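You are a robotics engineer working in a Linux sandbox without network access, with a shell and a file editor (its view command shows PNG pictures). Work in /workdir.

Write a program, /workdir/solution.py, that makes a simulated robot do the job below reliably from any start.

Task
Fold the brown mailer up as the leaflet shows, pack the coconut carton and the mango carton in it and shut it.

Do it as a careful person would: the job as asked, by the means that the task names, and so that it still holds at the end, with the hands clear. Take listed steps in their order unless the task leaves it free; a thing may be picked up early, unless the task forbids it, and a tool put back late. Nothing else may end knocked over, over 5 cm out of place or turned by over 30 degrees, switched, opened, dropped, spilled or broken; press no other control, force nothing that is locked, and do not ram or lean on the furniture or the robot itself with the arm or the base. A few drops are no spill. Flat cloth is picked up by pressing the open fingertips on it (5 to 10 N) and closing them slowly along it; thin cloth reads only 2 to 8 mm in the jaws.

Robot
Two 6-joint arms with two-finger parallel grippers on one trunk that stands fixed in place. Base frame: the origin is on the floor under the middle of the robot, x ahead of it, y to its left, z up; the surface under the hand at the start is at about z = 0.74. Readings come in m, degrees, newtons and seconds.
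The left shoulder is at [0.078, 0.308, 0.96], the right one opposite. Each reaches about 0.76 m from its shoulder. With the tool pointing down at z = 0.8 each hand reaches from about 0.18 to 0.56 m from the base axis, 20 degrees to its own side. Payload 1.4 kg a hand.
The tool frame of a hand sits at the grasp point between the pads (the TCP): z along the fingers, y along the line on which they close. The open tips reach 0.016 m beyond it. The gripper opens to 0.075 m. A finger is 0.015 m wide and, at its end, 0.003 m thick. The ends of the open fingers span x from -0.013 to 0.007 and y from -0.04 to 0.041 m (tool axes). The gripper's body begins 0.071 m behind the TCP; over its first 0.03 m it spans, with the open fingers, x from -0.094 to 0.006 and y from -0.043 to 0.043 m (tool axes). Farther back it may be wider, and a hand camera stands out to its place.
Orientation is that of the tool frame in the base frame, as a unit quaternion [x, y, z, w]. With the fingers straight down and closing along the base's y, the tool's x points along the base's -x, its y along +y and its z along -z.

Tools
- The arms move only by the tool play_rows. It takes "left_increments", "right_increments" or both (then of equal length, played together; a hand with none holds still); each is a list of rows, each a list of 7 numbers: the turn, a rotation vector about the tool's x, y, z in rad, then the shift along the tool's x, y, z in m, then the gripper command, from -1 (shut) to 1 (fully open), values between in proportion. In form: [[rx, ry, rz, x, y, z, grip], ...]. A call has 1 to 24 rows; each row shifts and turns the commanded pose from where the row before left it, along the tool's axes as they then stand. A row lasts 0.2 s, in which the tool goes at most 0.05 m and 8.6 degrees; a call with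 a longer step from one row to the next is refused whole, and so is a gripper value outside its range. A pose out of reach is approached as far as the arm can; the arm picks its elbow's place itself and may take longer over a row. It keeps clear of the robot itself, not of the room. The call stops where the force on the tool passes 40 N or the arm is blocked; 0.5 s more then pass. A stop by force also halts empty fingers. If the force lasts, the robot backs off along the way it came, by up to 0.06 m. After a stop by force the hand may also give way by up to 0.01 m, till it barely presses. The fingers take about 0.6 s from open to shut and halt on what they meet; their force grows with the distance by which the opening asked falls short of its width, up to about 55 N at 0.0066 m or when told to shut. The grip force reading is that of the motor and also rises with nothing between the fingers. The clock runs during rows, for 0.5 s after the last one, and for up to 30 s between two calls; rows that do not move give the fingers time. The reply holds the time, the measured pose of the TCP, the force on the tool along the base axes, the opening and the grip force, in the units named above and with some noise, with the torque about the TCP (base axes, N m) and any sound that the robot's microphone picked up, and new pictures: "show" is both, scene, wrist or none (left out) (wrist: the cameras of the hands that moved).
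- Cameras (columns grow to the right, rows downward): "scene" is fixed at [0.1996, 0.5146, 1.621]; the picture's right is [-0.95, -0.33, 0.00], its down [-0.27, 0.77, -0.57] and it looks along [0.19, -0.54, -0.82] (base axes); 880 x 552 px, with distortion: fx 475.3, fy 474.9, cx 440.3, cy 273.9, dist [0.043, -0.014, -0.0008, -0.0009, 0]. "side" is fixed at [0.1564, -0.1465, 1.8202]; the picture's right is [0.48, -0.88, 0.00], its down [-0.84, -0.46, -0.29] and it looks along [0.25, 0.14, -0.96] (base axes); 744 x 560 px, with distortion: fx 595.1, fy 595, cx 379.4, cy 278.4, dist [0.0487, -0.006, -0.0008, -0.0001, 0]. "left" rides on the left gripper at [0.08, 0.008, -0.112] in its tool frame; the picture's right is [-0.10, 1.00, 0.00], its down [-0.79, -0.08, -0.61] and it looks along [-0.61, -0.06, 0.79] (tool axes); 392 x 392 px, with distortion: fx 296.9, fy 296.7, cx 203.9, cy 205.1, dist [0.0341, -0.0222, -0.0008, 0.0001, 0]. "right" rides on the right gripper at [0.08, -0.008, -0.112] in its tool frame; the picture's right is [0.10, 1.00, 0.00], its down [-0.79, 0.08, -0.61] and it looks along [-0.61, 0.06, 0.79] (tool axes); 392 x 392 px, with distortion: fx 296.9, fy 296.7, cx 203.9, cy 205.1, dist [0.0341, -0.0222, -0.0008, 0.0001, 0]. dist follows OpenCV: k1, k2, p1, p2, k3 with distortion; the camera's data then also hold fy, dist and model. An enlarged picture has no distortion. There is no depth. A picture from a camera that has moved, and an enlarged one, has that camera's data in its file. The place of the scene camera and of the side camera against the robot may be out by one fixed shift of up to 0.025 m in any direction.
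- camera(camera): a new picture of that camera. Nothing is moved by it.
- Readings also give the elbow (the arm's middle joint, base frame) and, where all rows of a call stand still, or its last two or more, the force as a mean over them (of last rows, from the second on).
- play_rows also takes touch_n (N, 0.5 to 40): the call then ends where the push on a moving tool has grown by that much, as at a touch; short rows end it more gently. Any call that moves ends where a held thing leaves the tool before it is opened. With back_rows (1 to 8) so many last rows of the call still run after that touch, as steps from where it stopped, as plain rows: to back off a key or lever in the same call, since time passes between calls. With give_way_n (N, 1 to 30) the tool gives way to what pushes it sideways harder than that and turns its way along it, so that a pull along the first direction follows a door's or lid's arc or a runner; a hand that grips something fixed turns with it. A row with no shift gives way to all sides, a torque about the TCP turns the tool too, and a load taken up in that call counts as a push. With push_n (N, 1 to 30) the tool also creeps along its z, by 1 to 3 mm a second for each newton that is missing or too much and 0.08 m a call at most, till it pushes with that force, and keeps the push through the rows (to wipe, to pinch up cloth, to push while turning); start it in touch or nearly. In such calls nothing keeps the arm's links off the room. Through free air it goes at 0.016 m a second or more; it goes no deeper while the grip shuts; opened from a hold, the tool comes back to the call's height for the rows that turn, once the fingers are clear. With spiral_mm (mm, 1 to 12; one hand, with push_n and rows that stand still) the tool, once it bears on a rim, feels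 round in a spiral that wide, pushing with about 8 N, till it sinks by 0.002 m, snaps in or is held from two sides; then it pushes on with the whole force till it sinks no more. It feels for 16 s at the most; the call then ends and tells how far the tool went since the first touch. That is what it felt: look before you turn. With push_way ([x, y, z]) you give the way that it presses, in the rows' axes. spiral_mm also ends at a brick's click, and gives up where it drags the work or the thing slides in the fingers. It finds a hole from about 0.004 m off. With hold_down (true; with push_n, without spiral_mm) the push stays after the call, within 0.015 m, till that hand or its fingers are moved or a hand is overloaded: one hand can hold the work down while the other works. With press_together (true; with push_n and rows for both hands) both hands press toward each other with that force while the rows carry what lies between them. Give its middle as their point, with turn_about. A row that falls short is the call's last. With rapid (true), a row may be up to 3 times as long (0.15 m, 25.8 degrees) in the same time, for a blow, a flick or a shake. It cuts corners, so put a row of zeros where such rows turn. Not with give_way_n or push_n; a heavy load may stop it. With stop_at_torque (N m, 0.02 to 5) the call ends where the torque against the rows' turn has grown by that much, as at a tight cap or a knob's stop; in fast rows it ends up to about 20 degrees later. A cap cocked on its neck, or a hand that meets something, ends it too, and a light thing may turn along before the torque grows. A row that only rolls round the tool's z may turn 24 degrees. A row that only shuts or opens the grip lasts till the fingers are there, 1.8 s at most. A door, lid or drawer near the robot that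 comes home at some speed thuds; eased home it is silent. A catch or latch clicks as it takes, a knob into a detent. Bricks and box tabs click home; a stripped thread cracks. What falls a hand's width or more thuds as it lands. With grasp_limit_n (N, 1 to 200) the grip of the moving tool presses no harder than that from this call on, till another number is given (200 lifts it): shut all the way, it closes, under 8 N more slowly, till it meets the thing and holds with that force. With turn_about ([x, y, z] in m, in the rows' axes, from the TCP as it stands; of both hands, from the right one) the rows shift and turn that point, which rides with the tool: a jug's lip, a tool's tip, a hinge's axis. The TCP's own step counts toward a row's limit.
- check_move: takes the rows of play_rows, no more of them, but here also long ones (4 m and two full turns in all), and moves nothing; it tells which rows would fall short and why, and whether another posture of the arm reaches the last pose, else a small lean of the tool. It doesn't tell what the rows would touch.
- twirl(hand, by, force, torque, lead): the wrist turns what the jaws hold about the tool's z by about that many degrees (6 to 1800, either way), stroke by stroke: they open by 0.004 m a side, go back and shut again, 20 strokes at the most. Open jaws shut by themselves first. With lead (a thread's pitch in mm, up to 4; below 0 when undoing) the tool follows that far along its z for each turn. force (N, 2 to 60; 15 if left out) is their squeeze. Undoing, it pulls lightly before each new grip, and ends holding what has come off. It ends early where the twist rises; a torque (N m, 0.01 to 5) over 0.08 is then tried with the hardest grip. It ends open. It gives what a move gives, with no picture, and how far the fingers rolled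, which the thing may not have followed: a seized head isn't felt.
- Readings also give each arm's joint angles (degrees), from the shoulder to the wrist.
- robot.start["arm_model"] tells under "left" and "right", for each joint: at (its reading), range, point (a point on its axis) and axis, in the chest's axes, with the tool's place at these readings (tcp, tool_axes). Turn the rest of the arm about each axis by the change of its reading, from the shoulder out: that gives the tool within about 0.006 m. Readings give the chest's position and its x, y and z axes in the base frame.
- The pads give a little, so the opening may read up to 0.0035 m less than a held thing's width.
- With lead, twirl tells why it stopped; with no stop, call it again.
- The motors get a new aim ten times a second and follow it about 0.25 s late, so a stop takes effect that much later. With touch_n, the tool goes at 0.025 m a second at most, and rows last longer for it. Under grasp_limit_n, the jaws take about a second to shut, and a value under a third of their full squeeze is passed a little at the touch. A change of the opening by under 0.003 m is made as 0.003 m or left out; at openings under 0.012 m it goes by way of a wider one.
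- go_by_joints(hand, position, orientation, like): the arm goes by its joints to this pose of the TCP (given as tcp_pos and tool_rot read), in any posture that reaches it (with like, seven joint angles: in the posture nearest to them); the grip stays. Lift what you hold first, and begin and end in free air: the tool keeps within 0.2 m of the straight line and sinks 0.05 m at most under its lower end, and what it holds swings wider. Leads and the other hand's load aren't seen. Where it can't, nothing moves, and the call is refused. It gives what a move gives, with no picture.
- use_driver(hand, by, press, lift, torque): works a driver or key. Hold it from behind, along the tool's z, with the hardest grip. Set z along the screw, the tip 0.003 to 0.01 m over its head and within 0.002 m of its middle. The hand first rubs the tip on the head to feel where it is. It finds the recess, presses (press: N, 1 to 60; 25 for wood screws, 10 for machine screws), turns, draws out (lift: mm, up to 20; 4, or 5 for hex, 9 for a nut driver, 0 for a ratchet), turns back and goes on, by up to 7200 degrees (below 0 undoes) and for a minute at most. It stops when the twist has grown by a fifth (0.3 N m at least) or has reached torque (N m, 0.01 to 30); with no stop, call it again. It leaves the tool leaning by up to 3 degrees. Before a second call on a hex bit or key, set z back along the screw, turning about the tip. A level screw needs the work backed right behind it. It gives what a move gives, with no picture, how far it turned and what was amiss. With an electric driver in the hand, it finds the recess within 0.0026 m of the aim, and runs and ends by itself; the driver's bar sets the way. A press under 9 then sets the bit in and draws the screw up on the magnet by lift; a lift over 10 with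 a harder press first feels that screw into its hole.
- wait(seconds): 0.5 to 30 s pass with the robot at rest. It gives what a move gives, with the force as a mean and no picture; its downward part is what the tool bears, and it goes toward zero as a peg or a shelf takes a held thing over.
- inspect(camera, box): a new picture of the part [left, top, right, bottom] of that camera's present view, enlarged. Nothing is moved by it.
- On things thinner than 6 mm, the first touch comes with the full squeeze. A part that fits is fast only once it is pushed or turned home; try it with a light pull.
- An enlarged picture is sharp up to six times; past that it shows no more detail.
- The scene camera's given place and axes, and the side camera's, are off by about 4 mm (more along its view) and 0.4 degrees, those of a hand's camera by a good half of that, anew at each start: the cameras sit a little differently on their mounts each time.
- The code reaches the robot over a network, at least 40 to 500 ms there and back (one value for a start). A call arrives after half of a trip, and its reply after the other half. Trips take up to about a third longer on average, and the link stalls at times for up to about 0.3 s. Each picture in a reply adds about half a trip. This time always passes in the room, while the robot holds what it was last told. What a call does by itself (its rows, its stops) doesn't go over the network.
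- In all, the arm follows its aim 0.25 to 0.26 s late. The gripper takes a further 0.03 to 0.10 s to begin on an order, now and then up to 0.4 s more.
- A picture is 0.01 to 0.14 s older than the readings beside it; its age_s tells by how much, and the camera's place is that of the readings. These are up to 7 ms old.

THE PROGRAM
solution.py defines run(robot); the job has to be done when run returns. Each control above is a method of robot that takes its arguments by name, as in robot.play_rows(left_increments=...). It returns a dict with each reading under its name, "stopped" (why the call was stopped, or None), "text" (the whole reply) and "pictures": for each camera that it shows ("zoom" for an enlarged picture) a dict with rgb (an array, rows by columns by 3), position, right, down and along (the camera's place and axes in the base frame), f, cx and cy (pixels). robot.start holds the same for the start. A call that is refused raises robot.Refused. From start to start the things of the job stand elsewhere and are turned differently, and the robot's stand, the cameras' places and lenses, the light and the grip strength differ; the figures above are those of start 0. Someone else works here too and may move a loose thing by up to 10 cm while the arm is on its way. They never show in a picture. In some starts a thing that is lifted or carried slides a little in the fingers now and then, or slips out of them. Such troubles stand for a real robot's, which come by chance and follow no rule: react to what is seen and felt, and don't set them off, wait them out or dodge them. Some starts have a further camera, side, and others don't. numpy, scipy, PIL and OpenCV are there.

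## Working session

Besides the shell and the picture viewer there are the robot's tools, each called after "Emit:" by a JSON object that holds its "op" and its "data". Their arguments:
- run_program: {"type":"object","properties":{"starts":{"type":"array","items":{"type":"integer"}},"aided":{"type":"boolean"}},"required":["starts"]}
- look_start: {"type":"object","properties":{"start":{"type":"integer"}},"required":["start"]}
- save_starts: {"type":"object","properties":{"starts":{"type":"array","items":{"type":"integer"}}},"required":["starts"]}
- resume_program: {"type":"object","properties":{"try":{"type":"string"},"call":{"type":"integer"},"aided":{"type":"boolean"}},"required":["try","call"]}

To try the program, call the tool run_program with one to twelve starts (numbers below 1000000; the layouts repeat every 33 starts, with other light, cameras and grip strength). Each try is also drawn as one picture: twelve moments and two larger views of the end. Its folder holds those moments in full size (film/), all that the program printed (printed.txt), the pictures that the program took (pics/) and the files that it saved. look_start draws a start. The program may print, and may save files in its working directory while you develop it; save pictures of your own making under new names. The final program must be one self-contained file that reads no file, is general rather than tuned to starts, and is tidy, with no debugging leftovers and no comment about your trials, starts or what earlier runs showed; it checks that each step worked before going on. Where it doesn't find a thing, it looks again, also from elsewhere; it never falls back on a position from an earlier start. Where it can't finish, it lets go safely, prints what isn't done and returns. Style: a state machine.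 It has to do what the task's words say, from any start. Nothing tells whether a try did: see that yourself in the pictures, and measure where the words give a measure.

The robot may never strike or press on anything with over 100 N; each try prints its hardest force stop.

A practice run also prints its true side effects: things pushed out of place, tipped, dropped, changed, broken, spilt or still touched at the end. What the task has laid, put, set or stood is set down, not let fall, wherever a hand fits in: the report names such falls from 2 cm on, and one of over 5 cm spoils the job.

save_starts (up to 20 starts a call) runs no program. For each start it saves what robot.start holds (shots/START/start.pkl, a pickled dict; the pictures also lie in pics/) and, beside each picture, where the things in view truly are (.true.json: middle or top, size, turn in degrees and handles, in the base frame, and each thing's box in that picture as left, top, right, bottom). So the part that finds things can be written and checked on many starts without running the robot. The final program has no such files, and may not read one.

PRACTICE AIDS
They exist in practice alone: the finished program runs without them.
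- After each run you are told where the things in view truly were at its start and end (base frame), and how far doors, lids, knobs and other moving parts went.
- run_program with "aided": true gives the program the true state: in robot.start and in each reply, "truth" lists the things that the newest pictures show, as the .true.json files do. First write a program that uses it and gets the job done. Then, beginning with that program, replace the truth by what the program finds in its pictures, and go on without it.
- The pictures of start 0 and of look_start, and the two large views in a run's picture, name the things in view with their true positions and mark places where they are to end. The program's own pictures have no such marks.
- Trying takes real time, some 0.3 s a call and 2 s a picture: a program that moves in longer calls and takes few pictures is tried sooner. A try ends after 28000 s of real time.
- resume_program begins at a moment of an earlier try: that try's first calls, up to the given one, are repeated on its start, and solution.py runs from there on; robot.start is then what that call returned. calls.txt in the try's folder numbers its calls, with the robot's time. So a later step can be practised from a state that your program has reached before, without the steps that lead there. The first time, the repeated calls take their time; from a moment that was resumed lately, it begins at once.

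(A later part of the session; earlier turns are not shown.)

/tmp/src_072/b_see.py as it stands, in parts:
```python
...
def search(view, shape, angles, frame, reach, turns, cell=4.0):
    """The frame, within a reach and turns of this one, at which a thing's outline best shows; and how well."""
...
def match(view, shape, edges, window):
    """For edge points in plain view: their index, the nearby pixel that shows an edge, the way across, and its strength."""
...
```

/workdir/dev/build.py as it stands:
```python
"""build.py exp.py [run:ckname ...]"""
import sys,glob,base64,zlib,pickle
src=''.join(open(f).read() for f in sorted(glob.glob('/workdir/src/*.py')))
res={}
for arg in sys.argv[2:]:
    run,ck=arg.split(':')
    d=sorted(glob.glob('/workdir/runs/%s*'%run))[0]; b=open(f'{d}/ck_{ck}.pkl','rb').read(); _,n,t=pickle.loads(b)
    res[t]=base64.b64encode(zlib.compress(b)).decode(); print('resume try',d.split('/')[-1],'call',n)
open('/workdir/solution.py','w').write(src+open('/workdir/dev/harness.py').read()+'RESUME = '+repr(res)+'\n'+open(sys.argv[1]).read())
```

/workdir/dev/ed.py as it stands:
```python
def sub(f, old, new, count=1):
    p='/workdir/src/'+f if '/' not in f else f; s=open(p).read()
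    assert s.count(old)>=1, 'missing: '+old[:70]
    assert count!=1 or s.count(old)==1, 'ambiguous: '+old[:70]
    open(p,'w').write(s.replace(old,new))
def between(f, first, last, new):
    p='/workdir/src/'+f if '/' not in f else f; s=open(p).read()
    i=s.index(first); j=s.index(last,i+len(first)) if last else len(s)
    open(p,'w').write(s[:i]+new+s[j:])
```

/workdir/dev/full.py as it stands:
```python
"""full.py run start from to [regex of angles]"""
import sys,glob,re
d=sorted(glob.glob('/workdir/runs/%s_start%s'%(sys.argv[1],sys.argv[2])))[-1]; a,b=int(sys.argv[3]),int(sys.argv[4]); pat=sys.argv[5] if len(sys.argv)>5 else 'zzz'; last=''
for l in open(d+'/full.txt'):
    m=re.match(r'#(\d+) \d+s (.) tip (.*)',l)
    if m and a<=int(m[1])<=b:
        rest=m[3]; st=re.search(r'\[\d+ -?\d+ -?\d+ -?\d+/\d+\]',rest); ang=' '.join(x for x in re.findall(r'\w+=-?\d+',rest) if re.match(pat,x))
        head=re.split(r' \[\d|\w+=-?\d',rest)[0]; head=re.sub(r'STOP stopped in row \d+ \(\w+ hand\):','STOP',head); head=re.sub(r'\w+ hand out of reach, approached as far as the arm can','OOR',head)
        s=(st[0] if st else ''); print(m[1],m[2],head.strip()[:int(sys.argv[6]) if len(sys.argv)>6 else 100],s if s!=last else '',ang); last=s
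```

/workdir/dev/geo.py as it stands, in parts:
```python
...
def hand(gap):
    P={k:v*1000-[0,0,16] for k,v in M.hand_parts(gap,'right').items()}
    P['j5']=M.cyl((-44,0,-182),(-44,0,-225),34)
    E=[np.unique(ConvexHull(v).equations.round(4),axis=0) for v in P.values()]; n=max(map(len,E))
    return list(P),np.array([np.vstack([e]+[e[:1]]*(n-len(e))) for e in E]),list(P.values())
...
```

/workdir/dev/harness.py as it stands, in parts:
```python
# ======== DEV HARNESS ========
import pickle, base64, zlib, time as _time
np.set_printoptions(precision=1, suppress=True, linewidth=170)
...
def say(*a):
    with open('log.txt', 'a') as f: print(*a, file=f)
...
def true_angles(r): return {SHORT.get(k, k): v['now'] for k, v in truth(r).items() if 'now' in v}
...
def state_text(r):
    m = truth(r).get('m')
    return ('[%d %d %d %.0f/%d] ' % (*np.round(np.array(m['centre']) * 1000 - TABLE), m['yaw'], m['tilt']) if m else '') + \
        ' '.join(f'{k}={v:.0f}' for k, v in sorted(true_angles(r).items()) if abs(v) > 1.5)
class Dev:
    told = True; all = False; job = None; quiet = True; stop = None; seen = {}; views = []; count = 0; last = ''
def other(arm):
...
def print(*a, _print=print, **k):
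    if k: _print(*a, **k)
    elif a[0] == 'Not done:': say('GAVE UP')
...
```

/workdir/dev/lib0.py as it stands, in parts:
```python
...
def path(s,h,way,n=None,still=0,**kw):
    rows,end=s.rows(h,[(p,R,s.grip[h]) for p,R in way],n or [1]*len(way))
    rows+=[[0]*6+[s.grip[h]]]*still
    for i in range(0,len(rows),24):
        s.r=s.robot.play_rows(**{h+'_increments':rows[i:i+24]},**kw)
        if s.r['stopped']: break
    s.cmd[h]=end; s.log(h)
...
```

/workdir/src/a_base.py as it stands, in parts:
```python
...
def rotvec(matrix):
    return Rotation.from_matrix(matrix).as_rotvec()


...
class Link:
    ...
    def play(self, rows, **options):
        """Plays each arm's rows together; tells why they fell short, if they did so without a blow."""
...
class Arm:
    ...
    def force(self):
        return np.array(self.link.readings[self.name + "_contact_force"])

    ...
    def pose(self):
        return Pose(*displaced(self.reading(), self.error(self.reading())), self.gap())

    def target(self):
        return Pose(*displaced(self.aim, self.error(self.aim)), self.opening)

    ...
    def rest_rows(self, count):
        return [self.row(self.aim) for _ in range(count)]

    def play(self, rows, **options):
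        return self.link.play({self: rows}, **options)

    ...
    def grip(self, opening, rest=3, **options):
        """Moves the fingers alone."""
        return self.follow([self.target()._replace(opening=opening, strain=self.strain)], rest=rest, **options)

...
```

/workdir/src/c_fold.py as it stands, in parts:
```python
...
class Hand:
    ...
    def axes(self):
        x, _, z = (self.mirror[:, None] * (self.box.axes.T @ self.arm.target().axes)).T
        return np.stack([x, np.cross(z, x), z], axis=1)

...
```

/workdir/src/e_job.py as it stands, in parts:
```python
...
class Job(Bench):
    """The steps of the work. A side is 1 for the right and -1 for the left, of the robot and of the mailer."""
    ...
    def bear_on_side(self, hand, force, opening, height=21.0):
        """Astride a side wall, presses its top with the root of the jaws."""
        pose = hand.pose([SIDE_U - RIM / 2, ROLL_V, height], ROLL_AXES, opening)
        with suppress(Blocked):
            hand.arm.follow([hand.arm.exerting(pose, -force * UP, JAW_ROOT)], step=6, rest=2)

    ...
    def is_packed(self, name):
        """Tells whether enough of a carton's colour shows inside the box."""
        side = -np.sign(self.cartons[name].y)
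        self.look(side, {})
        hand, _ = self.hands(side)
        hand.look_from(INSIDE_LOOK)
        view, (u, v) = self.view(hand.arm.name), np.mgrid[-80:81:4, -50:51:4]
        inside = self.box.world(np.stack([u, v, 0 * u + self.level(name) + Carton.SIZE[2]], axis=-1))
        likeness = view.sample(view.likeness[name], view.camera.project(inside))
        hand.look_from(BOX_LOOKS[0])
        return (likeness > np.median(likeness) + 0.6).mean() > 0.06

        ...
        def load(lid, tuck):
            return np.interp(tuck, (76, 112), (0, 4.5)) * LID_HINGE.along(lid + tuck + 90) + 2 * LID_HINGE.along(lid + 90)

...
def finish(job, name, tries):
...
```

```bash
cd /workdir && python - <<'E'
import sys; sys.path.insert(0,'dev')
from ed import *
sub('e_job.py','side = -np.sign(self.cartons[name].y)','side = 1 if self.cartons[name].y < 0 else -1')
sub('/workdir/dev/harness.py',"f'{k}={v:.0f}' for k, v in sorted(true_angles(r).items()) if abs(v) > 1.5)","f'{k}={v:.{Dev.digits}f}' for k, v in sorted(true_angles(r).items()) if abs(v) > 1.5 and re.match(Dev.only, k))")
sub('/workdir/dev/harness.py',"import pickle, base64","import re, pickle, base64")
sub('/workdir/dev/harness.py',"told = True;","digits = 0; only = ''; told = True;")
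E
cat > /tmp/e1.py <<'E'
def seat(self,hand,clicks):
    Dev.quiet=False; Dev.all=True; Dev.digits=1; Dev.only='inR|topR|outR'; arm=hand.arm
    def bear(f,o,h):
        self.bear_on_side(hand,f,o,h); say('   bear',f,o,h,'T',np.round(np.array(self.link.readings['right_torque'])@self.box.axes,2))
    bear(3,17,21)
    for f in (10,16,22,26): bear(f,17,21)
    for o in (14,): bear(26,o,21)
    for sq in (3,5,7,10,15):
        say('squeeze',sq); arm.grip(0,8,grasp_limit_n=sq)
        if self.link.clicks>clicks: break
    bear(26,14,21)
    raise SystemExit
Job.seat_side=seat
def experiment(job):
    try: finish(job, job.dev_state, Counter(job.dev_tries))
    except SystemExit: pass
E
python dev/build.py /tmp/e1.py 072_start13:14
```

```text
resume try 072_start13 call 401
```

Emit:
{"op": "resume_program", "data": {"try": "072_start13", "call": 401, "aided": true}}

```text
start 13: the program ran to its end; ended at 914 s after 26 calls; force stops 0; side effects: mailer left back ear is still touched; mailer right side is still touched; mailer right inner is still touched; picture: runs/074_start13/film.png
truly, at the start (base frame, m): brown mailer middle [0.358, 0.045, 0.741], turned -161.0 degrees; coconut carton middle [0.395, 0.316, 0.75], turned -37.0 degrees; brown mailer inside top [0.359, 0.042, 0.743], turned -161.0 degrees; mango carton middle [0.389, -0.369, 0.75], turned 75.0 degrees; brown mailer right lid wing middle [0.314, -0.154, 0.741], turned to 0.0 degrees (shut 90.0, open 0.0); brown mailer lid middle [0.414, -0.12, 0.741], turned to -0.0 degrees (shut 90.0, open 0.0); brown mailer tuck flap middle [0.441, -0.198, 0.741], turned to -0.0 degrees (shut 90.0, open 0.0); brown mailer right back ear middle [0.277, -0.074, 0.741], turned to 0.0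 degrees (shut 90.0, open 0.0); brown mailer back wall middle [0.386, -0.038, 0.741], turned to -0.0 degrees (shut 90.0, open 0.0); brown mailer left lid wing middle [0.514, -0.086, 0.741], turned to 0.0 degrees (shut 90.0, open 0.0); brown mailer right outer wall middle [0.239, 0.005, 0.741], turned to -0.0 degrees (shut 90.0, open 0.0); brown mailer left back ear middle [0.494, 0.0, 0.741], turned to 0.0 degrees (shut 90.0, open 0.0); brown mailer right wall top middle [0.206, -0.006, 0.741], turned to -0.0 degrees (shut 90.0, open 0.0); brown mailer right inner wall middle [0.174, -0.017, 0.741], turned to -0.0 degrees (shut 90.0, open 0.0); brown mailer left outer wall middle [0.476, 0.086, 0.741], turned to -0.0 degrees (shut 90.0, open 0.0); brown mailer right front ear middle [0.221, 0.09, 0.741], turned to -0.0 degrees (shut 90.0, open 0.0)
truly, at the end (base frame, m): brown mailer middle [0.392, -0.004, 0.742], turned -89.0 degrees; coconut carton middle [0.461, 0.381, 0.75], turned 1.0 degrees; brown mailer inside top [0.396, -0.004, 0.744], turned -89.0 degrees; mango carton middle [0.387, -0.369, 0.75], turned 74.0 degrees; brown mailer right outer wall middle [0.394, -0.097, 0.774], turned to 90.2 degrees (shut 90.0, open 0.0); brown mailer right inner wall middle [0.393, -0.088, 0.778], turned to 119.9 degrees (shut 90.0, open 0.0); brown mailer right back ear middle [0.426, -0.093, 0.773], turned to 89.8 degrees (shut 90.0, open 0.0); brown mailer left back ear middle [0.424, 0.094, 0.773], turned to 73.5 degrees (shut 90.0, open 0.0); brown mailer right wall top middle [0.393, -0.094, 0.807], turned to 54.4 degrees (shut 90.0, open 0.0); brown mailer right front ear middle [0.362, -0.094, 0.772], turned to 89.8 degrees (shut 90.0, open 0.0); brown mailer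 left front ear middle [0.359, 0.086, 0.772], turned to 89.6 degrees (shut 90.0, open 0.0); brown mailer left outer wall middle [0.39, 0.121, 0.742], turned to 0.3 degrees (shut 90.0, open 0.0); brown mailer left wall top middle [0.389, 0.156, 0.742], turned to -0.1 degrees (shut 90.0, open 0.0); brown mailer left lid wing middle [0.45, 0.103, 0.86], turned to 0.5 degrees (shut 90.0, open 0.0); brown mailer back wall middle [0.449, -0.003, 0.774], turned to 87.9 degrees (shut 90.0, open 0.0); brown mailer left inner wall middle [0.388, 0.19, 0.742], turned to 0.0 degrees (shut 90.0, open 0.0)
truly, parts that move: brown mailer right lid wing turns from 90 (shut) to 0 (open) degrees: 0 at the start, 0 to 0 on the way, 0 at the end; brown mailer lid turns from 90 (shut) to 0 (open) degrees: -0 at the start, -0.1 to -0 on the way, -0.1 at the end; brown mailer tuck flap turns from 90 (shut) to 0 (open) degrees: -0 at the start, -0 to -0 on the way, -0 at the end; brown mailer right back ear turns from 90 (shut) to 0 (open) degrees: 0 at the start, 0 to 90.1 on the way, 89.8 at the end; brown mailer back wall turns from 90 (shut) to 0 (open) degrees: -0 at the start, -0 to 88.1 on the way, 87.9 at the end; brown mailer left lid wing turns from 90 (shut) to 0 (open) degrees: 0 at the start, 0 to 0.5 on the way, 0.5 at the end; brown mailer right outer wall turns from 90 (shut) to 0 (open) degrees: -0 at the start, -0 to 90.5 on the way, 90.2 at the end; brown mailer left back ear turns from 90 (shut) to 0 (open) degrees: 0 at the start, 0 to 74.8 on the way, 73.5 at the end
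```

```bash
cd /workdir; cut -c1-200 runs/074_start13/log.txt
```

```text
15 roll in the right side #401 867s
#414 890s r tip 87 24 22 |e -3 1 1 |F -2 0 1 |g 18 |O -1 -3 7  [391 -1 1 -89/0] inR=129.0 outR=90.5 topR=38.5
   bear 3 17 21 T [ 0.  -0.1 -0. ]
#415 892s r tip 87 21 19 |e -3 -2 -2 |F -1 0 1 |g 17 STOP stopped in row 4 (right hand): the held thing left the tool; the comma  [391 -1 1 -90/0] inR=124.9 outR=90.4 topR=45.6
#416 893s r tip 88 22 21 |e -2 -1 -0 |F 0 -0 -0 |g 17  [392 -2 2 -89/0] inR=125.7 outR=90.4 topR=44.0
   bear 10 17 21 T [-0.   0.   0.1]
#417 894s r tip 87 20 19 |e -3 -3 -2 |F -2 0 1 |g 17  [391 -2 2 -89/0] inR=125.7 outR=90.4 topR=44.0
   bear 16 17 21 T [0.  0.1 0. ]
#418 895s r tip 89 18 17 |e -1 -5 -4 |F -1 1 2 |g 17  [390 -3 1 -90/0] inR=126.1 outR=90.4 topR=44.2
   bear 22 17 21 T [0.1 0.1 0. ]
#419 897s r tip 89 17 16 |e -1 -6 -5 |F -0 1 7 |g 17  [390 -3 1 -90/0] inR=125.8 outR=90.4 topR=44.5
   bear 26 17 21 T [-0.2  0.   0.1]
#420 898s r tip 90 17 16 |e 1 -6 -5 |F 1 -0 1 |g 13 STOP stopped in row 3 (right hand): the held thing left the tool; the comma  [390 -3 1 -90/0] inR=123.5 outR=90.4 topR=51.5
#421 900s r tip 92 19 18 |e 2 -4 -3 |F -2 1 2 |g 12  [390 -3 2 -90/0] inR=122.5 outR=90.4 topR=52.9
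   bear 26 14 21 T [-0.5 -0.2 -0.2]
squeeze 3
#422 902s r tip 91 19 18 |e 2 -4 -3 |F 0 1 2 |g 12  [390 -3 2 -90/0] inR=122.5 outR=90.4 topR=53.0
squeeze 5
#423 905s r tip 92 20 18 |e 3 -3 -3 |F -1 0 1 |g 9  [391 -3 2 -90/0] inR=121.0 outR=90.4 topR=58.4
squeeze 7
#424 907s r tip 92 20 18 |e 2 -3 -3 |F 2 -0 1 |g 9  [391 -3 2 -90/0] inR=120.7 outR=90.4 topR=58.8
squeeze 10
#425 910s r tip 92 21 19 |e 2 -2 -2 |F 1 -1 -0 |g 9  [391 -3 2 -89/0] inR=120.6 outR=90.4 topR=58.9
squeeze 15
#426 912s r tip 92 21 19 |e 2 -2 -2 |F 2 -0 0 |g 9  [391 -3 2 -89/0] inR=120.6 outR=90.4 topR=59.0
#427 914s r tip 91 22 19 |e 1 -1 -2 |F -0 -1 -0 |g 14  [392 -4 2 -89/0] inR=119.9 outR=90.2 topR=54.4
   bear 26 14 21 T [-0. -0.  0.]
```

```bash
cd /workdir && cat > /tmp/e1.py <<'E'
def seat(self,hand,clicks):
    Dev.quiet=False; Dev.all=True; Dev.digits=1; Dev.only='inR|topR|outR'; arm=hand.arm
    def T(*a): say('   ',*a,'T',np.round(np.array(self.link.readings['right_torque'])@self.box.axes,2),'turn',np.degrees(rotvec(arm.pose().axes@arm.target().axes.T))@self.box.axes)
    def push(f,o,n=8,**k):
        arm.opening=o
        with suppress(Blocked): arm.play(arm.rest_rows(n),push_n=f,hold_down=True,push_way=(-arm.sent[1][2]).tolist(),**k)
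        T('push',f,o,k)
    self.bear_on_side(hand,3,17,21); self.bear_on_side(hand,20,17,19); T()
    for f in (10,16,22,26): push(f,17)
    push(26,14)
    for sq in (3,7,15):
        push(26,0,10,grasp_limit_n=sq)
        if self.link.clicks>clicks: break
    push(26,12); push(26,15)
    raise SystemExit
Job.seat_side=seat
def experiment(job):
    try: finish(job, job.dev_state, Counter(job.dev_tries))
    except SystemExit: pass
E
python dev/build.py /tmp/e1.py 072_start13:14
```

```text
resume try 072_start13 call 401
```

Emit:
{"op": "resume_program", "data": {"try": "072_start13", "call": 401, "aided": true}}

```text
start 13: the program ran to its end; ended at 918 s after 26 calls; force stops 0; side effects: mailer left back ear is still touched; mailer right side is still touched; mailer right roll is still touched; picture: runs/075_start13/film.png
truly, at the start (base frame, m): brown mailer middle [0.358, 0.045, 0.741], turned -161.0 degrees; coconut carton middle [0.395, 0.316, 0.75], turned -37.0 degrees; brown mailer inside top [0.359, 0.042, 0.743], turned -161.0 degrees; mango carton middle [0.389, -0.369, 0.75], turned 75.0 degrees; brown mailer right lid wing middle [0.314, -0.154, 0.741], turned to 0.0 degrees (shut 90.0, open 0.0); brown mailer lid middle [0.414, -0.12, 0.741], turned to -0.0 degrees (shut 90.0, open 0.0); brown mailer tuck flap middle [0.441, -0.198, 0.741], turned to -0.0 degrees (shut 90.0, open 0.0); brown mailer right back ear middle [0.277, -0.074, 0.741], turned to 0.0 degrees (shut 90.0, open 0.0); brown mailer back wall middle [0.386, -0.038, 0.741], turned to -0.0 degrees (shut 90.0, open 0.0); brown mailer left lid wing middle [0.514, -0.086, 0.741], turned to 0.0 degrees (shut 90.0, open 0.0); brown mailer right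 outer wall middle [0.239, 0.005, 0.741], turned to -0.0 degrees (shut 90.0, open 0.0); brown mailer left back ear middle [0.494, 0.0, 0.741], turned to 0.0 degrees (shut 90.0, open 0.0); brown mailer right wall top middle [0.206, -0.006, 0.741], turned to -0.0 degrees (shut 90.0, open 0.0); brown mailer right inner wall middle [0.174, -0.017, 0.741], turned to -0.0 degrees (shut 90.0, open 0.0); brown mailer left outer wall middle [0.476, 0.086, 0.741], turned to -0.0 degrees (shut 90.0, open 0.0); brown mailer right front ear middle [0.221, 0.09, 0.741], turned to -0.0 degrees (shut 90.0, open 0.0)
truly, at the end (base frame, m): brown mailer middle [0.4, 0.004, 0.742], turned -87.0 degrees; coconut carton middle [0.461, 0.381, 0.75], turned 1.0 degrees; brown mailer inside top [0.404, 0.005, 0.744], turned -87.0 degrees; mango carton middle [0.387, -0.369, 0.75], turned 74.0 degrees; brown mailer right inner wall middle [0.404, -0.082, 0.774], turned to 91.2 degrees (shut 90.0, open 0.0); brown mailer right outer wall middle [0.405, -0.089, 0.773], turned to 90.2 degrees (shut 90.0, open 0.0); brown mailer right back ear middle [0.437, -0.084, 0.772], turned to 89.8 degrees (shut 90.0, open 0.0); brown mailer left back ear middle [0.427, 0.103, 0.774], turned to 74.0 degrees (shut 90.0, open 0.0); brown mailer right wall top middle [0.404, -0.085, 0.805], turned to 89.1 degrees (shut 90.0, open 0.0); brown mailer right front ear middle [0.373, -0.087, 0.772], turned to 89.8 degrees (shut 90.0, open 0.0); brown mailer left front ear middle [0.363, 0.092, 0.773], turned to 89.6 degrees (shut 90.0, open 0.0); brown mailer left outer wall middle [0.393, 0.129, 0.743], turned to 0.3 degrees (shut 90.0, open 0.0); brown mailer left wall top middle [0.391, 0.164, 0.744],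 turned to -0.1 degrees (shut 90.0, open 0.0); brown mailer left lid wing middle [0.453, 0.112, 0.861], turned to 0.5 degrees (shut 90.0, open 0.0); brown mailer back wall middle [0.457, 0.007, 0.774], turned to 88.5 degrees (shut 90.0, open 0.0); brown mailer right lid wing middle [0.465, -0.098, 0.86], turned to 0.0 degrees (shut 90.0, open 0.0)
truly, parts that move: brown mailer right lid wing turns from 90 (shut) to 0 (open) degrees: 0 at the start, 0 to 0 on the way, 0 at the end; brown mailer lid turns from 90 (shut) to 0 (open) degrees: -0 at the start, -0.1 to -0 on the way, -0.1 at the end; brown mailer tuck flap turns from 90 (shut) to 0 (open) degrees: -0 at the start, -0 to -0 on the way, -0 at the end; brown mailer right back ear turns from 90 (shut) to 0 (open) degrees: 0 at the start, 0 to 90.7 on the way, 89.8 at the end; brown mailer back wall turns from 90 (shut) to 0 (open) degrees: -0 at the start, -0 to 88.5 on the way, 88.5 at the end; brown mailer left lid wing turns from 90 (shut) to 0 (open) degrees: 0 at the start, 0 to 0.5 on the way, 0.5 at the end; brown mailer right outer wall turns from 90 (shut) to 0 (open) degrees: -0 at the start, -0 to 90.5 on the way, 90.2 at the end; brown mailer left back ear turns from 90 (shut) to 0 (open) degrees: 0 at the start, 0 to 75 on the way, 74 at the end
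```

```bash
cd /workdir; cut -c1-200 runs/075_start13/log.txt
```

```text
15 roll in the right side #401 867s
#411 887s r tip 74 24 37 |e 0 1 -2 |F 0 -0 2 |g 44 STOP stopped in row 2 (right hand): the held thing left the tool; the comma  [392 -2 1 -89/0] back=88 beL=74 beR=90 feL=90 feR=90 inR=122 outR=90 top
#412 888s r tip 72 22 38 |e -2 -1 -1 |F -0 -0 -2 |g 44 STOP stopped in row 1 (right hand): the held thing left the tool; the comma  [392 -2 2 -89/0] back=88 beL=74 beR=90 feL=90 feR=90 inR=122 outR=90
#416 893s r tip 87 26 25 |e -3 3 4 |F -3 -0 1 |g 18  [392 -2 2 -89/0] inR=130.5 outR=90.5 topR=35.3
#417 895s r tip 87 23 18 |e -3 -0 -1 |F -1 2 7 |g 18  [392 -2 1 -89/0] inR=127.3 outR=90.4 topR=41.5
    T [-0.2 -0.  -0. ] turn [0.9 1.1 0.9]
#418 897s r tip 86 22 17 |e -3 -1 -2 |F -1 2 10 |g 17  [392 -2 1 -89/0] inR=125.7 outR=90.4 topR=44.1
    push 10 17 {} T [-0.5 -0.  -0.1] turn [0.4 0.7 1. ]
#419 899s r tip 87 25 19 |e -3 2 -0 |F 1 -2 7 |g 17 STOP stopped in row 6 (right hand): the held thing left the tool; the comma  [392 -2 1 -89/0] inR=115.3 outR=89.8 topR=55.3
    push 16 17 {} T [-0.4 -0.2 -0.1] turn [0. 0. 0.]
#420 901s r tip 84 33 18 |e -3 8 -1 |F 4 -8 22 |g 17  [396 1 2 -88/0] inR=98.1 outR=89.9 topR=73.5
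    push 22 17 {} T [-0.9 -0.1  0.1] turn [2.4 0.1 0. ]
#421 904s r tip 85 33 16 |e -3 9 -3 |F 5 -12 32 |g 18  [396 1 2 -87/0] inR=97.5 outR=90.1 topR=73.9
    push 26 17 {} T [-1.3 -0.1  0.2] turn [2.5 0.1 0.2]
#422 906s r tip 84 34 18 |e -4 10 -1 |F 5 -10 28 |g 16  [397 2 2 -87/0] inR=99.3 outR=90.4 topR=72.4
    push 26 14 {} T [-1.8 -0.   0.3] turn [2.8 0.5 0.3]
#423 908s r tip 83 35 18 |e -4 10 -0 |F 3 -5 21 |g 16  [397 2 2 -87/0] inR=99.4 outR=90.4 topR=72.2
    push 26 0 {'grasp_limit_n': 3} T [-1.4 -0.1  0.1] turn [2.9 0.6 0.2]
#424 911s r tip 83 35 17 |e -4 10 -1 |F 6 -9 30 |g 16  [397 2 2 -87/0] inR=99.4 outR=90.4 topR=72.3
    push 26 0 {'grasp_limit_n': 7} T [-1.8 -0.   0.4] turn [2.9 0.4 0.2]
#425 914s r tip 82 35 19 |e -5 11 -0 |F 5 -6 24 |g 16  [397 2 2 -87/0] inR=99.8 outR=90.4 topR=72.0
    push 26 0 {'grasp_limit_n': 15} T [-1.6  0.1  0.4] turn [3.2 0.7 0.2]
#426 916s r tip 84 34 15 |e -4 10 -4 |F 7 -9 31 |g 16  [397 3 2 -87/0] inR=100.1 outR=90.4 topR=71.9
    push 26 12 {} T [-2.3  0.1  0.5] turn [2.8 0.3 0.3]
#427 918s r tip 81 39 18 |e -6 15 -1 |F 4 -9 25 |g 16 heard: click, click [400 4 2 -87/0] inR=91.2 outR=90.2 topR=89.1
    push 26 15 {} T [-1.2 -0.3 -0.1] turn [ 4.2  0.8 -0.1]
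```

```bash
cd /workdir && cat > /tmp/e1.py <<'E'
def seat(self,hand,clicks):
    Dev.quiet=False; Dev.all=True; Dev.digits=1; Dev.only='inR|topR|outR'; arm=hand.arm
    height=21
    def press(force,opening,n=5):
        nonlocal height
        for _ in range(n):
            self.bear_on_side(hand,force,opening,height)
            miss=force-arm.force()[2]; say('    press',force,opening,'h %.1f'%height)
            if abs(miss)<4 or self.link.clicks>=clicks+2: break
            height-=np.clip(miss/3.5,-3,4)
    self.bear_on_side(hand,3,17,21); press(20,17)
    for sq in (20,30,45):
        say('squeeze',sq); arm.grip(0,6,grasp_limit_n=sq)
        if self.link.clicks>clicks: break
        press(24,0,3)
        if self.link.clicks>clicks: break
    press(24,14)
    raise SystemExit
Job.seat_side=seat
Dev.told=False
def experiment(job):
    try: finish(job, job.dev_state, Counter(job.dev_tries))
    except SystemExit: pass
E
python dev/build.py /tmp/e1.py 072_start13:14
```

```text
resume try 072_start13 call 401
```

Emit:
{"op": "resume_program", "data": {"try": "072_start13", "call": 401, "aided": true}}

```text
start 13: the program ran to its end; ended at 915 s after 28 calls; force stops 0; side effects: mailer left back ear is still touched; mailer right side is still touched; mailer right roll is still touched; picture: runs/076_start13/film.png
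truly, at the start (base frame, m): brown mailer middle [0.358, 0.045, 0.741], turned -161.0 degrees; coconut carton middle [0.395, 0.316, 0.75], turned -37.0 degrees; brown mailer inside top [0.359, 0.042, 0.743], turned -161.0 degrees; mango carton middle [0.389, -0.369, 0.75], turned 75.0 degrees; brown mailer right lid wing middle [0.314, -0.154, 0.741], turned to 0.0 degrees (shut 90.0, open 0.0); brown mailer lid middle [0.414, -0.12, 0.741], turned to -0.0 degrees (shut 90.0, open 0.0); brown mailer tuck flap middle [0.441, -0.198, 0.741], turned to -0.0 degrees (shut 90.0, open 0.0); brown mailer right back ear middle [0.277, -0.074, 0.741], turned to 0.0 degrees (shut 90.0, open 0.0); brown mailer back wall middle [0.386, -0.038, 0.741], turned to -0.0 degrees (shut 90.0, open 0.0); brown mailer left lid wing middle [0.514, -0.086, 0.741], turned to 0.0 degrees (shut 90.0, open 0.0); brown mailer right outer wall middle [0.239, 0.005, 0.741], turned to -0.0 degrees (shut 90.0, open 0.0); brown mailer left back ear middle [0.494, 0.0, 0.741], turned to 0.0 degrees (shut 90.0, open 0.0); brown mailer right wall top middle [0.206, -0.006, 0.741], turned to -0.0 degrees (shut 90.0, open 0.0); brown mailer right inner wall middle [0.174, -0.017, 0.741], turned to -0.0 degrees (shut 90.0, open 0.0); brown mailer left outer wall middle [0.476, 0.086, 0.741], turned to -0.0 degrees (shut 90.0, open 0.0); brown mailer right front ear middle [0.221, 0.09, 0.741], turned to -0.0 degrees (shut 90.0, open 0.0)
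truly, at the end (base frame, m): brown mailer middle [0.394, -0.001, 0.742], turned -89.0 degrees; coconut carton middle [0.461, 0.381, 0.75], turned 1.0 degrees; brown mailer inside top [0.398, 0.0, 0.743], turned -89.0 degrees; mango carton middle [0.387, -0.369, 0.75], turned 74.0 degrees; brown mailer right inner wall middle [0.396, -0.086, 0.776], turned to 107.3 degrees (shut 90.0, open 0.0); brown mailer right outer wall middle [0.396, -0.094, 0.773], turned to 89.8 degrees (shut 90.0, open 0.0); brown mailer right back ear middle [0.429, -0.09, 0.772], turned to 89.5 degrees (shut 90.0, open 0.0); brown mailer left back ear middle [0.425, 0.097, 0.772], turned to 74.0 degrees (shut 90.0, open 0.0); brown mailer right wall top middle [0.396, -0.091, 0.806], turned to 70.2 degrees (shut 90.0, open 0.0); brown mailer right front ear middle [0.365, -0.091, 0.772], turned to 89.5 degrees (shut 90.0, open 0.0); brown mailer left front ear middle [0.36, 0.089, 0.772], turned to 89.6 degrees (shut 90.0, open 0.0); brown mailer left outer wall middle [0.391, 0.124, 0.742], turned to 0.1 degrees (shut 90.0, open 0.0); brown mailer left wall top middle [0.39, 0.159, 0.742], turned to -0.0 degrees (shut 90.0, open 0.0); brown mailer left lid wing middle [0.451, 0.106, 0.86], turned to 0.5 degrees (shut 90.0, open 0.0); brown mailer back wall middle [0.451, 0.001, 0.773], turned to 88.3 degrees (shut 90.0, open 0.0); brown mailer right lid wing middle [0.457, -0.104, 0.86], turned to 0.0 degrees (shut 90.0, open 0.0)
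truly, parts that move: brown mailer right lid wing turns from 90 (shut) to 0 (open) degrees: 0 at the start, 0 to 0 on the way, 0 at the end; brown mailer lid turns from 90 (shut) to 0 (open) degrees: -0 at the start, -0.1 to -0 on the way, -0.1 at the end; brown mailer tuck flap turns from 90 (shut) to 0 (open) degrees: -0 at the start, -0 to -0 on the way, -0 at the end; brown mailer right back ear turns from 90 (shut) to 0 (open) degrees: 0 at the start, 0 to 90.2 on the way, 89.5 at the end; brown mailer back wall turns from 90 (shut) to 0 (open) degrees: -0 at the start, -0 to 88.5 on the way, 88.3 at the end; brown mailer left lid wing turns from 90 (shut) to 0 (open) degrees: 0 at the start, 0 to 0.5 on the way, 0.5 at the end; brown mailer right outer wall turns from 90 (shut) to 0 (open) degrees: -0 at the start, -0 to 90.5 on the way, 89.8 at the end; brown mailer left back ear turns from 90 (shut) to 0 (open) degrees: 0 at the start, 0 to 74.8 on the way, 74 at the end
```

```bash
cd /workdir; cut -c1-330 runs/076_start13/log.txt
```

```text
15 roll in the right side #401 867s
#414 890s r tip 69 35 36 |e -21 12 15 |F -1 -6 11 |g 50  [401 4 2 -86/0] inR=126.3 outR=84.9
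#415 892s r tip 70 33 30 |e -20 10 9 |F -3 -1 13 |g 48  [401 4 1 -86/0] inR=129.6 outR=86.2 topR=1.8
    press 20 17 h 21.0
#416 893s r tip 80 25 20 |e -9 2 1 |F 2 -2 3 |g 28 STOP stopped in row 3 (right hand): the held thing left the tool; the commanded pose is now the measured one  [393 -1 2 -89/0] inR=136.3 outR=90.4 topR=20.6
#417 894s r tip 86 25 21 |e -4 2 2 |F -2 1 1 |g 18  [393 -1 1 -90/0] inR=129.1 outR=90.5 topR=38.7
    press 20 17 h 19.0
#418 896s r tip 87 26 19 |e -3 3 4 |F 0 -2 5 |g 17 STOP stopped in row 3 (right hand): the held thing left the tool; the comma  [393 -1 1 -89/0] inR=123.5 outR=90.3 topR=46.7
#419 898s r tip 87 26 19 |e -3 3 4 |F 1 -3 5 |g 17  [393 -1 1 -89/0] inR=124.1 outR=90.3 topR=46.2
    press 20 17 h 15.0
#420 899s r tip 87 26 18 |e -2 3 7 |F 2 -8 17 |g 17  [393 -1 2 -89/0] inR=119.8 outR=90.2 topR=50.6
    press 20 17 h 11.0
squeeze 20
#421 902s r tip 90 27 17 |e -0 4 6 |F 2 -3 16 |g 8  [393 0 2 -89/0] inR=120.7 outR=90.4 topR=58.8
#422 903s r tip 90 26 17 |e -0 3 6 |F 2 -5 17 |g 8  [393 0 2 -89/0] inR=120.6 outR=90.4 topR=58.9
    press 24 0 h 11.0
#423 905s r tip 90 26 16 |e -0 3 7 |F 3 -7 27 |g 8  [393 0 2 -89/0] inR=120.3 outR=90.4 topR=59.3
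    press 24 0 h 8.9
squeeze 30
#424 907s r tip 89 26 16 |e -0 3 7 |F 2 -7 26 |g 8  [393 0 2 -89/0] inR=119.9 outR=90.4 topR=59.6
#425 908s r tip 89 26 16 |e -0 3 7 |F 2 -6 27 |g 8  [393 0 2 -89/0] inR=119.8 outR=90.4 topR=59.8
    press 24 0 h 8.9
squeeze 45
#426 910s r tip 89 27 16 |e -0 4 7 |F 5 -9 25 |g 8  [393 0 1 -89/0] inR=119.6 outR=90.4 topR=60.0
#427 911s r tip 89 27 16 |e -0 4 7 |F 5 -10 26 |g 8  [393 0 1 -89/0] inR=119.5 outR=90.4 topR=60.1
    press 24 0 h 8.9
#428 914s r tip 87 28 16 |e -2 5 7 |F 1 -4 17 |g 15  [394 -1 1 -89/0] inR=107.7 outR=89.8 topR=69.8
    press 24 14 h 8.9
#429 915s r tip 87 29 15 |e -3 6 8 |F 4 -10 28 |g 15  [394 -1 2 -89/0] inR=107.3 outR=89.8 topR=70.2
    press 24 14 h 7.0
```

```bash
cd /workdir && python dev/full.py 073 13 476 489 'inL|outL|topL' 50; for s in 4 28 11; do echo == $s; grep -n "roll in the" runs/072_start$s/full.txt; done; python - <<'E'
import re,glob
for d in sorted(glob.glob('/workdir/runs/072_start*')):
    on=None; out=[]
    for l in open(d+'/full.txt'):
        if re.match(r'\d+ ',l):
            on='R' if 'roll in the right' in l else 'L' if 'roll in the left' in l else None
            if on: out.append('\n  '+on+':')
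        elif on:
            g=lambda k:(re.search(k+on+r'=(-?\d+)',l) or [0,'0'])[1]
            s='%s/%s/%s'%(g('out'),g('top'),g('in'))+('!' if 'click' in l else '')
            if not out[-1].startswith(s+'('): out.append(s+'(%s,%s)'%(re.search(r'\|F \S+ \S+ (\S+)',l)[1],re.search(r'\|g (\d+)',l)[1]))
    if out: print(d[-7:],' '.join(out)[:1500])
E
```

```text
476 l -230 26 80 |e 1 3 -2 |F -0 -0 1 |g 75 [398 3 3 -91/1] outL=42 topL=4
477 l -231 28 83 |e 0 5 1 |F 1 1 -1 |g 75  outL=42 topL=4
478 l -232 22 80 |e -0 -1 -1 |F 1 0 -1 |g 75  outL=42 topL=4
479 l -162 25 113 |e 2 2 5 |F -1 -1 0 |g 75 [399 1 2 -91/0] inL=3 outL=74 topL=6
480 l -123 23 112 |e -3 0 1 |F -2 -2 1 |g 74 [398 1 2 -91/0] inL=5 outL=90 topL=8
481 l -97 24 100 |e -3 1 0 |F -4 -3 2 |g 74 [400 -1 2 -92/0] inL=13 outL=90 topL=35
482 l -83 25 84 |e 0 2 2 |F -1 -1 2 |g 75  inL=13 outL=90 topL=61
483 l -83 24 62 |e -3 1 -1 |F 0 0 2 |g 75 [399 -1 2 -92/0] inL=11 outL=90 topL=92
484 l -70 26 53 |e 5 3 2 |F 1 0 4 |g 58 [399 0 2 -92/0] inL=20 outL=87 topL=94
485 l -72 24 39 |e 2 1 0 |F 0 1 3 |g 46  inL=34 outL=88 topL=98
486 l -77 24 27 |e 2 1 -2 |F 0 -1 3 |g 35 [399 1 2 -91/0] inL=51 outL=89 topL=98
487 l -82 23 23 |e 2 0 0 |F 2 -1 3 |g 25 [398 1 2 -91/0] inL=63 outL=89 topL=98
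488 l -83 30 26 |e 7 7 5 |F -1 -2 1 |g 20 [402 1 3 -93/1] inL=81 outL=89 topL=85
489 l -83 30 26 |e 7 7 5 |F -1 -3 2 |g 20  inL=82 outL=89 topL=85
== 4
301:14 roll in the right side #362 770s
367:16 roll in the left side #431 906s
== 28
377:14 roll in the right side #429 968s
450:16 roll in the left side #505 1121s
== 11
313:14 roll in the right side #370 774s
405:14 roll in the right side (again) #468 980s
start11 
  R: 0/0/19(0,75) 38/0/19(1,75) 63/6/28(1,75) 86/5/27(2,75) 90/13/39(0,75) 90/23/57(3,75) 85/23/88(2,75) 80/10/112(9,58) 89/2/124(4,51) 90/18/132(4,33) 90/28/133(3,24) 90/39/129(-2,17) 90/52/125(1,10) 90/58/121(12,9) 90/60/120(20,8) 90/70/107(20,14) 90/54/117(-1,17) 90/59/120(-0,9) 90/60/119(13,9) 90/61/119(15,9) 90/61/118(15,9) 90/66/114(23,9) 90/70/105(24,14) 90/59/112(-0,17) 90/60/120(0,9) 90/61/119(11,9) 90/64/116(22,9) 90/68/112(26,9) 90/70/105(26,14) 90/58/112(-3,17) 90/60/119(-3,8) 90/61/119(24,9) 90/59/116(0,14) 90/58/113(-1,17) 90/60/120(0,9) 90/70/108(10,14) 90/66/110(-0,14) 89/59/106(-1,32) 52/40/75(0,32) 0/40/75(-1,75) 51/38/72(0,32) 
  R: 0/39/73(1,75) 52/39/73(1,75) 46/40/77(2,75) 44/43/79(8,58) 43/50/72(25,45) 42/54/68(30,35) 42/56/66(32,26) 39/63/60(24,23) 38/61/62(21,22) 36/60/64(12,20) 36/59/66(12,19) 36/58/67(24,19) 35/58/67(23,19) 34/52/73(10,20) 34/45/80(13,0) 16/44/88(8,0) 15/44/88(16,0) 14/44/88(20,0) 13/43/88(17,14) 10/42/82(-1,17) 11/40/75(-1,0) 10/40/75(6,0) 8/40/74(13,14) 6/40/74(-1,32) 0/0/73(-1,32) 0/39/73(-0,75) 18/39/73(-1,32)
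start13 
  R: 0/0/19(1,75) 39/0/19(2,75) 66/5/27(1,75) 85/5/27(0,75) 90/14/43(2,75) 90/18/64(3,75) 87/18/91(3,75) 80/14/109(3,58) 89/14/120(2,44) 90/14/134(4,33) 90/25/134(3,24) 90/24/135(2,25) 90/23/135(4,25) 90/36/130(-1,18) 90/52/124(-1,10) 90/59/120(12,9) 90/60/119(18,9) 90/61/119(21,9) 90/62/118(26,9) 90/71/105(27,14) 90/56/115(-2,17) 90/60/120(-0,9) 90/60/119(13,9) 90/61/119(14,9) 90/64/116(23,9) 90/69/111(26,9) 90/70/105(26,14) 90/59/112(-2,17) 90/60/120(0,9) 90/60/119(13,9) 90/61/119(16,9) 90/64/116(25,9) 90/70/105(21,14) 90/56/113(-4,17) 90/60/120(0,9) 90/61/119(16,9) 90/61/118(18,9) 90/68/112(25,9) 90/70/105(26,14) 90/61/112(-1,17) 90/61/119(-0,8) 90/61/118(15,8) 90/62/118(27,9) 90/70/106(28,14) 89/61/102(1,32) 52/40/78(-2,32) 0/40/78(-0,75) 50/37/73(-1,32)
start28 
  R: 0/2/16(-1,75) 39/2/16(2,75) 63/8/28(2,75) 85/7/26(1,75) 90/16/39(1,75) 90/28/51(3,75) 88/28/81(3,75) 80/11/111(9,58) 89/22/114(1,44) 89/21/114(-3,44) 89/22/126(2,34) 90/25/134(5,24) 90/36/130(-0,18) 90/52/124(1,10) 90/59/121(15,9) 90/60/120(24,9) 90/60/119(26,9) 90/70/108(19,14) 90/56/115(-3,17) 90/59/120(0,9) 90/60/119(16,9) 90/61/119(16,9) 90/63/116(19,9) 90/66/114(26,9) 90/70/105(27,14) 90/60/112(-3,17) 90/60/119(-0,9) 90/61/119(12,9) 90/67/113(22,9) 90/70/110(26,9) 90/70/109(27,14) 90/57/113(-2,17) 90/59/120(-0,8) 90/60/120(24,8) 90/60/119(27,9) 90/80/99!(10,14) 90/80/99(11,14) 90/88/93(19,14) 90/90/90(26,14) 
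  L: 0/6/14(2,75) 39/6/14(2,75) 62/10/20(1,75) 82/11/21(1,75) 90/20/32(1,75) 90/43/35(2,75) 90/68/35(3,75) 84/82/37(4,58) 88/89/42(3,46) 89/98/48(3,36) 89/97/64(8,24) 89/84/82(4,20) 89/83/84(3,19) 89/80/88(-1,18) 89/80/89(5,18) 89/79/89(6,18) 90/70/109(-1,17) 90/69/109(-1,17) 90/69/111(-0,9) 90/76/105(26,9) 90/79/100(2,14) 90/80/100(-2,17) 90/80/100!(0,9) 90/80/100(18,9) 90/80/99(5,14) 90/83/98(13,14) 90/90/91(16,14) 90/90/90(25,14) 90/89/90(-1,32)
start30 
  R: 0/0/14(0,75) 41/0/14(1,75) 68/5/20(0,75) 88/6/21(1,75) 90/19/34(3,75) 90/42/36(3,75) 90/69/36(2,75) 84/82/36(2,57) 88/97/36(2,45) 90/99/47(3,35) 89/85/78(1,24) 89/86/78(-2,24) 90/76/103(0,17) 90/78/101(1,17) 90/79/101(-0,9) 90/80/100!(14,9) 90/82/98(8,14) 90/90/90(14,14) 
  L: 0/6/11(0,75) 41/6/11(2,75) 66/9/15(0,75) 84/12/17(1,75) 90/27/27(2,75) 90/49/27(3,75) 90/77/27(3,75) 85/85/31(3,58) 89/98/33(2,44) 90/98/48(4,36) 90/97/64(11,24) 90/84/82(6,20) 90/83/82(7,20) 89/81/86(0,19) 89/81/87(-0,18) 90/79/89(12,18) 90/79/90(11,18) 89/72/99(-1,17) 89/73/97(-1,17) 90/69/110(-0,10) 90/81/99!(15,9) 90/81/98(8,14) 90/86/93(13,14) 90/89/92(22,14) 90/89/91(9,9) 90/90/91(-4,9) 90/89/90(-2,32) 
  L: 0/89/0(0,32) 90/89/0(0,75) 0/89/0(1,75) 0/89/90(0,75) 90/89/0(1,75) 90/89/90(0,75) 90/89/91(2,36) 90/89/92(1,9) 90/93/86(20,14) 90/93/87(0,9) 90/93/86(26,14) 90/93/87(-0,9) 90/93/86(26,14) 90/93/87(0,9) 90/93/86(27,14) 90/93/87(0,9) 90/92/88(5,14) 0/92/88(-0,75) 0/92/0(-1,32) 90/92/88(-1,75)
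_start4 
  R: 0/3/18(-0,75) 38/3/18(1,75) 63/7/25(1,75) 84/8/26(1,75) 90/16/40(2,75) 90/25/57(3,75) 90/25/82(3,75) 80/10/112(9,58) 86/3/128(2,50) 88/3/134(0,44) 90/24/135(2,26) 90/38/129(-0,18) 90/52/124(-1,10) 90/59/120(14,9) 90/60/119(21,9) 90/61/118(25,9) 90/66/109(20,14) 90/55/116(-3,17) 90/59/120(0,9) 90/60/119(15,9) 90/61/118(18,9) 90/68/112(26,9) 90/71/105(26,14) 90/60/112(1,17) 90/60/119(1,9) 90/61/119(9,9) 90/63/117(17,9) 90/75/105(27,9) 90/83/97!(23,14) 90/83/97(13,14) 90/87/93(26,14) 90/88/92(11,14) 
  L: 0/4/11(0,75) 43/4/11(1,75) 70/7/16(1,75) 88/8/16(-0,75) 90/24/28(2,75) 90/49/28(2,75) 90/77/28(3,75) 85/85/31(3,58) 89/98/32(3,46) 90/98/47(4,36) 90/98/62(8,25) 90/91/71(11,22) 90/90/73(10,22) 90/89/75(1,21) 90/88/76(0,21) 90/87/78(14,21) 90/86/78(13,21) 89/83/84(-3,19) 89/81/87(-3,18) 90/78/90(14,18) 90/70/110(11,9) 90/77/103(24,9) 90/84/96!(11,14) 90/90/90(18,14) 90/91/90(13,14) 90/90/90(0,32)
_start6 
  R: 0/4/15(-0,75) 38/4/15(1,75) 64/8/22(1,75) 85/8/22(1,75) 90/18/37(2,75) 90/39/40(2,75) 90/63/40(2,75) 83/78/41(4,58) 88/92/43(3,46) 90/99/47(4,35) 90/99/61(8,25) 89/89/75(5,21) 89/88/77(4,21) 89/86/80(-2,20) 89/85/81(11,20) 89/84/82(10,20) 89/80/88(-3,18) 90/70/104(0,13) 89/75/97(3,17) 90/76/105(4,9) 90/76/104(16,9) 90/77/103(26,9) 90/92/87!(24,14) 90/92/87(12,14) 90/93/88(13,9)
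```

```bash
cd /workdir && python - <<'E'
import pickle,numpy as np
from scipy.spatial.transform import Rotation as R
np.set_printoptions(precision=1,suppress=True)
for run,a,b in (('073_start13',408,437),('073_start13',504,520)):
  D=pickle.load(open(f'runs/{run}/data.pkl','rb'))
  for side,sent,read,F,T,stop,n in D:
    if a<=n<=b: print(n,side,'sent-read',sent[0]-read[0],np.degrees(R.from_matrix(sent[1]@read[1].T).as_rotvec()),'F',F,'STOP'*stop)
E
```

```text
408 1 sent-read [-2.6  2.1 -4.6] [0.4 0.8 0.1] F [-0.1 -0.8  2.7] 
409 1 sent-read [-1.5 -0.6 -4.6] [-0.5  0.6 -0.3] F [ 0.2 -0.9  2.1] 
410 1 sent-read [-0.8  2.5 -4.2] [ 0.3  0.7 -0.3] F [-5.5 -2.9  7.9] 
411 1 sent-read [-2.6  3.6 -4.3] [0.6 0.9 0.4] F [-1.2 -0.5  1.3] STOP
412 1 sent-read [1.3 0.  4.1] [ 0.7 -0.7 -1.4] F [ 0.5  1.1 -1.3] STOP
413 1 sent-read [0.6 0.4 0.7] [-0.1 -0.2  0. ] F [ 0.  -0.6 -0.3] 
414 1 sent-read [-0.9 -0.3 -3.2] [-0.3 -0.   0.8] F [-1.1 -0.1  2.9] 
415 1 sent-read [-2.9 -2.1 -5.4] [-0.5  0.8  0.8] F [-4.4 -0.2  7.1] 
416 1 sent-read [-4.  -5.6 -3.8] [-1.8  0.8  0.3] F [1.3 2.7 0. ] 
417 1 sent-read [-3.8 -3.9 -3.4] [-1.4  1.   0.3] F [1.1 1.5 0.3] 
418 1 sent-read [-15.1 -10.1 -13.8] [-3.   4.   0.9] F [ 1.6 -0.3  3.9] 
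419 1 sent-read [-25.8 -15.6 -24.6] [-4.   6.9  1.5] F [-1.7 -1.1 23.6] 
420 1 sent-read [-30.6 -16.8 -27.1] [-4.1  8.   1.7] F [-5.7 -4.5 27.4] 
421 1 sent-read [-30.8 -16.3 -28.4] [-4.1  8.   1.7] F [-6.  -3.7 32.7] 
422 1 sent-read [-31.2 -16.4 -27.2] [-4.   8.1  1.6] F [-4.5 -4.1 28.1] 
423 1 sent-read [-35.7 -17.5 -37. ] [-4.4  9.5  1.9] F [-7.9 -5.  21.5] STOP
424 1 sent-read [-4.7 -0.6 -5.7] [ 1.2  1.3 -0.9] F [-11.9  -5.4  29.7] 
425 1 sent-read [12.   9.4 20.1] [ 3.  -3.9 -0.7] F [ 0.  -0.2 -1.9] 
426 1 sent-read [11.7 11.1 19.5] [ 3.6 -3.8 -0.6] F [-0.6 -1.1 -3.8] 
427 1 sent-read [ 3.7  5.3 10.1] [ 2.1 -1.3 -0.5] F [ 0.6 -0.3 -0.6] 
428 1 sent-read [-6.2 -0.2 -2.8] [0.2 1.8 0. ] F [ 0.3 -1.2  6.2] 
429 1 sent-read [-13.8  -2.9 -10.4] [-0.5  3.8  0.7] F [-2.7 -3.5 13.7] 
430 1 sent-read [-14.3  -3.  -11.7] [-0.4  4.   0.6] F [-2.5 -1.7 12.7] 
431 1 sent-read [-15.2  -1.6 -14.4] [-0.1  4.4  0.7] F [-6.3 -2.7 27.1] 
432 1 sent-read [-15.3  -0.6 -14.4] [0.3 4.4 0.7] F [-7.9 -2.9 28.5] 
433 1 sent-read [-16.5  -2.8 -15.6] [-0.4  4.6  1.1] F [-8.9 -2.5 27.9] 
434 1 sent-read [-8.6  1.3 -8.1] [0.8 2.5 0.7] F [-6.9 -2.5 22.4] 
435 1 sent-read [ 5.3  3.7 10.2] [ 1.6 -1.4 -0.1] F [ 1.4  0.4 -2.5] 
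436 1 sent-read [ 5.5  5.2 10.7] [ 2.1 -1.6 -0.4] F [ 0.4  0.7 -0.4] 
437 -1 sent-read [-6.1 -1.5  1.1] [-0.1  1.5 -1.2] F [ 1.4 -0.9  0.3] 
504 -1 sent-read [-12.2   8.9  -5.7] [ 2.6  2.6 -0.8] F [-1.  -0.9  0.7] 
505 -1 sent-read [-13.3   6.6  -6.1] [ 2.   2.8 -0.9] F [-0.1 -1.6  0. ] 
506 -1 sent-read [-25.2  13.2 -13.4] [ 3.7  6.  -1.4] F [-1.7 -0.5  4.3] 
507 -1 sent-read [-37.8  18.5 -24.7] [ 4.4  9.2 -2. ] F [-10.3   2.5  27.5] 
508 -1 sent-read [-43.9  22.1 -26.5] [ 4.9 10.9 -2.3] F [-7.3  2.7 26.4] 
509 -1 sent-read [-47.8  23.3 -36.2] [ 5.  11.9 -2.5] F [-6.9  4.1 17.5] STOP
510 -1 sent-read [-6.1 -0.2 -5.4] [-1.5  1.2  1.1] F [-3.2  2.3 25.3] 
511 -1 sent-read [-5.7 -0.9 -6.6] [-1.6  1.2  1.1] F [-5.2  3.8 31.1] 
512 -1 sent-read [-7.6  2.1 -7.3] [-0.8  2.   0.6] F [-6.6  2.5 24.2] 
513 -1 sent-read [ 0.2 -2.3 -0.1] [-1.6 -0.1  0.8] F [-9.7  3.5 18.6] 
514 -1 sent-read [-0.7 -1.7 -2.9] [-1.4  0.4  0.8] F [-12.2   2.8  27.1] 
515 -1 sent-read [ 3.9 -2.7 10. ] [-1.2 -1.4  0.7] F [-0.7  0.7 -1.6] 
516 -1 sent-read [ 5.2 -3.8 10.7] [-1.8 -1.6  0.9] F [-0.5 -0.6  0.3] 
517 1 sent-read [15.4 13.8 20.9] [ 4.2 -4.6 -0.9] F [-0.9 -1.6 -0.5] 
518 1 sent-read [ 7.8  6.8 13.4] [ 2.3 -2.5 -0.6] F [-0.5 -0.7  0.8] 
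519 1 sent-read [ 1.3 -1.7 10.8] [ 0.9 -1.6 -1.1] F [-0.7 -1.  -0.9] 
520 1 sent-read [-0.8  3.2  7.9] [ 1.7 -1.8  0.4] F [-1.5  0.1 -0.6] 
```

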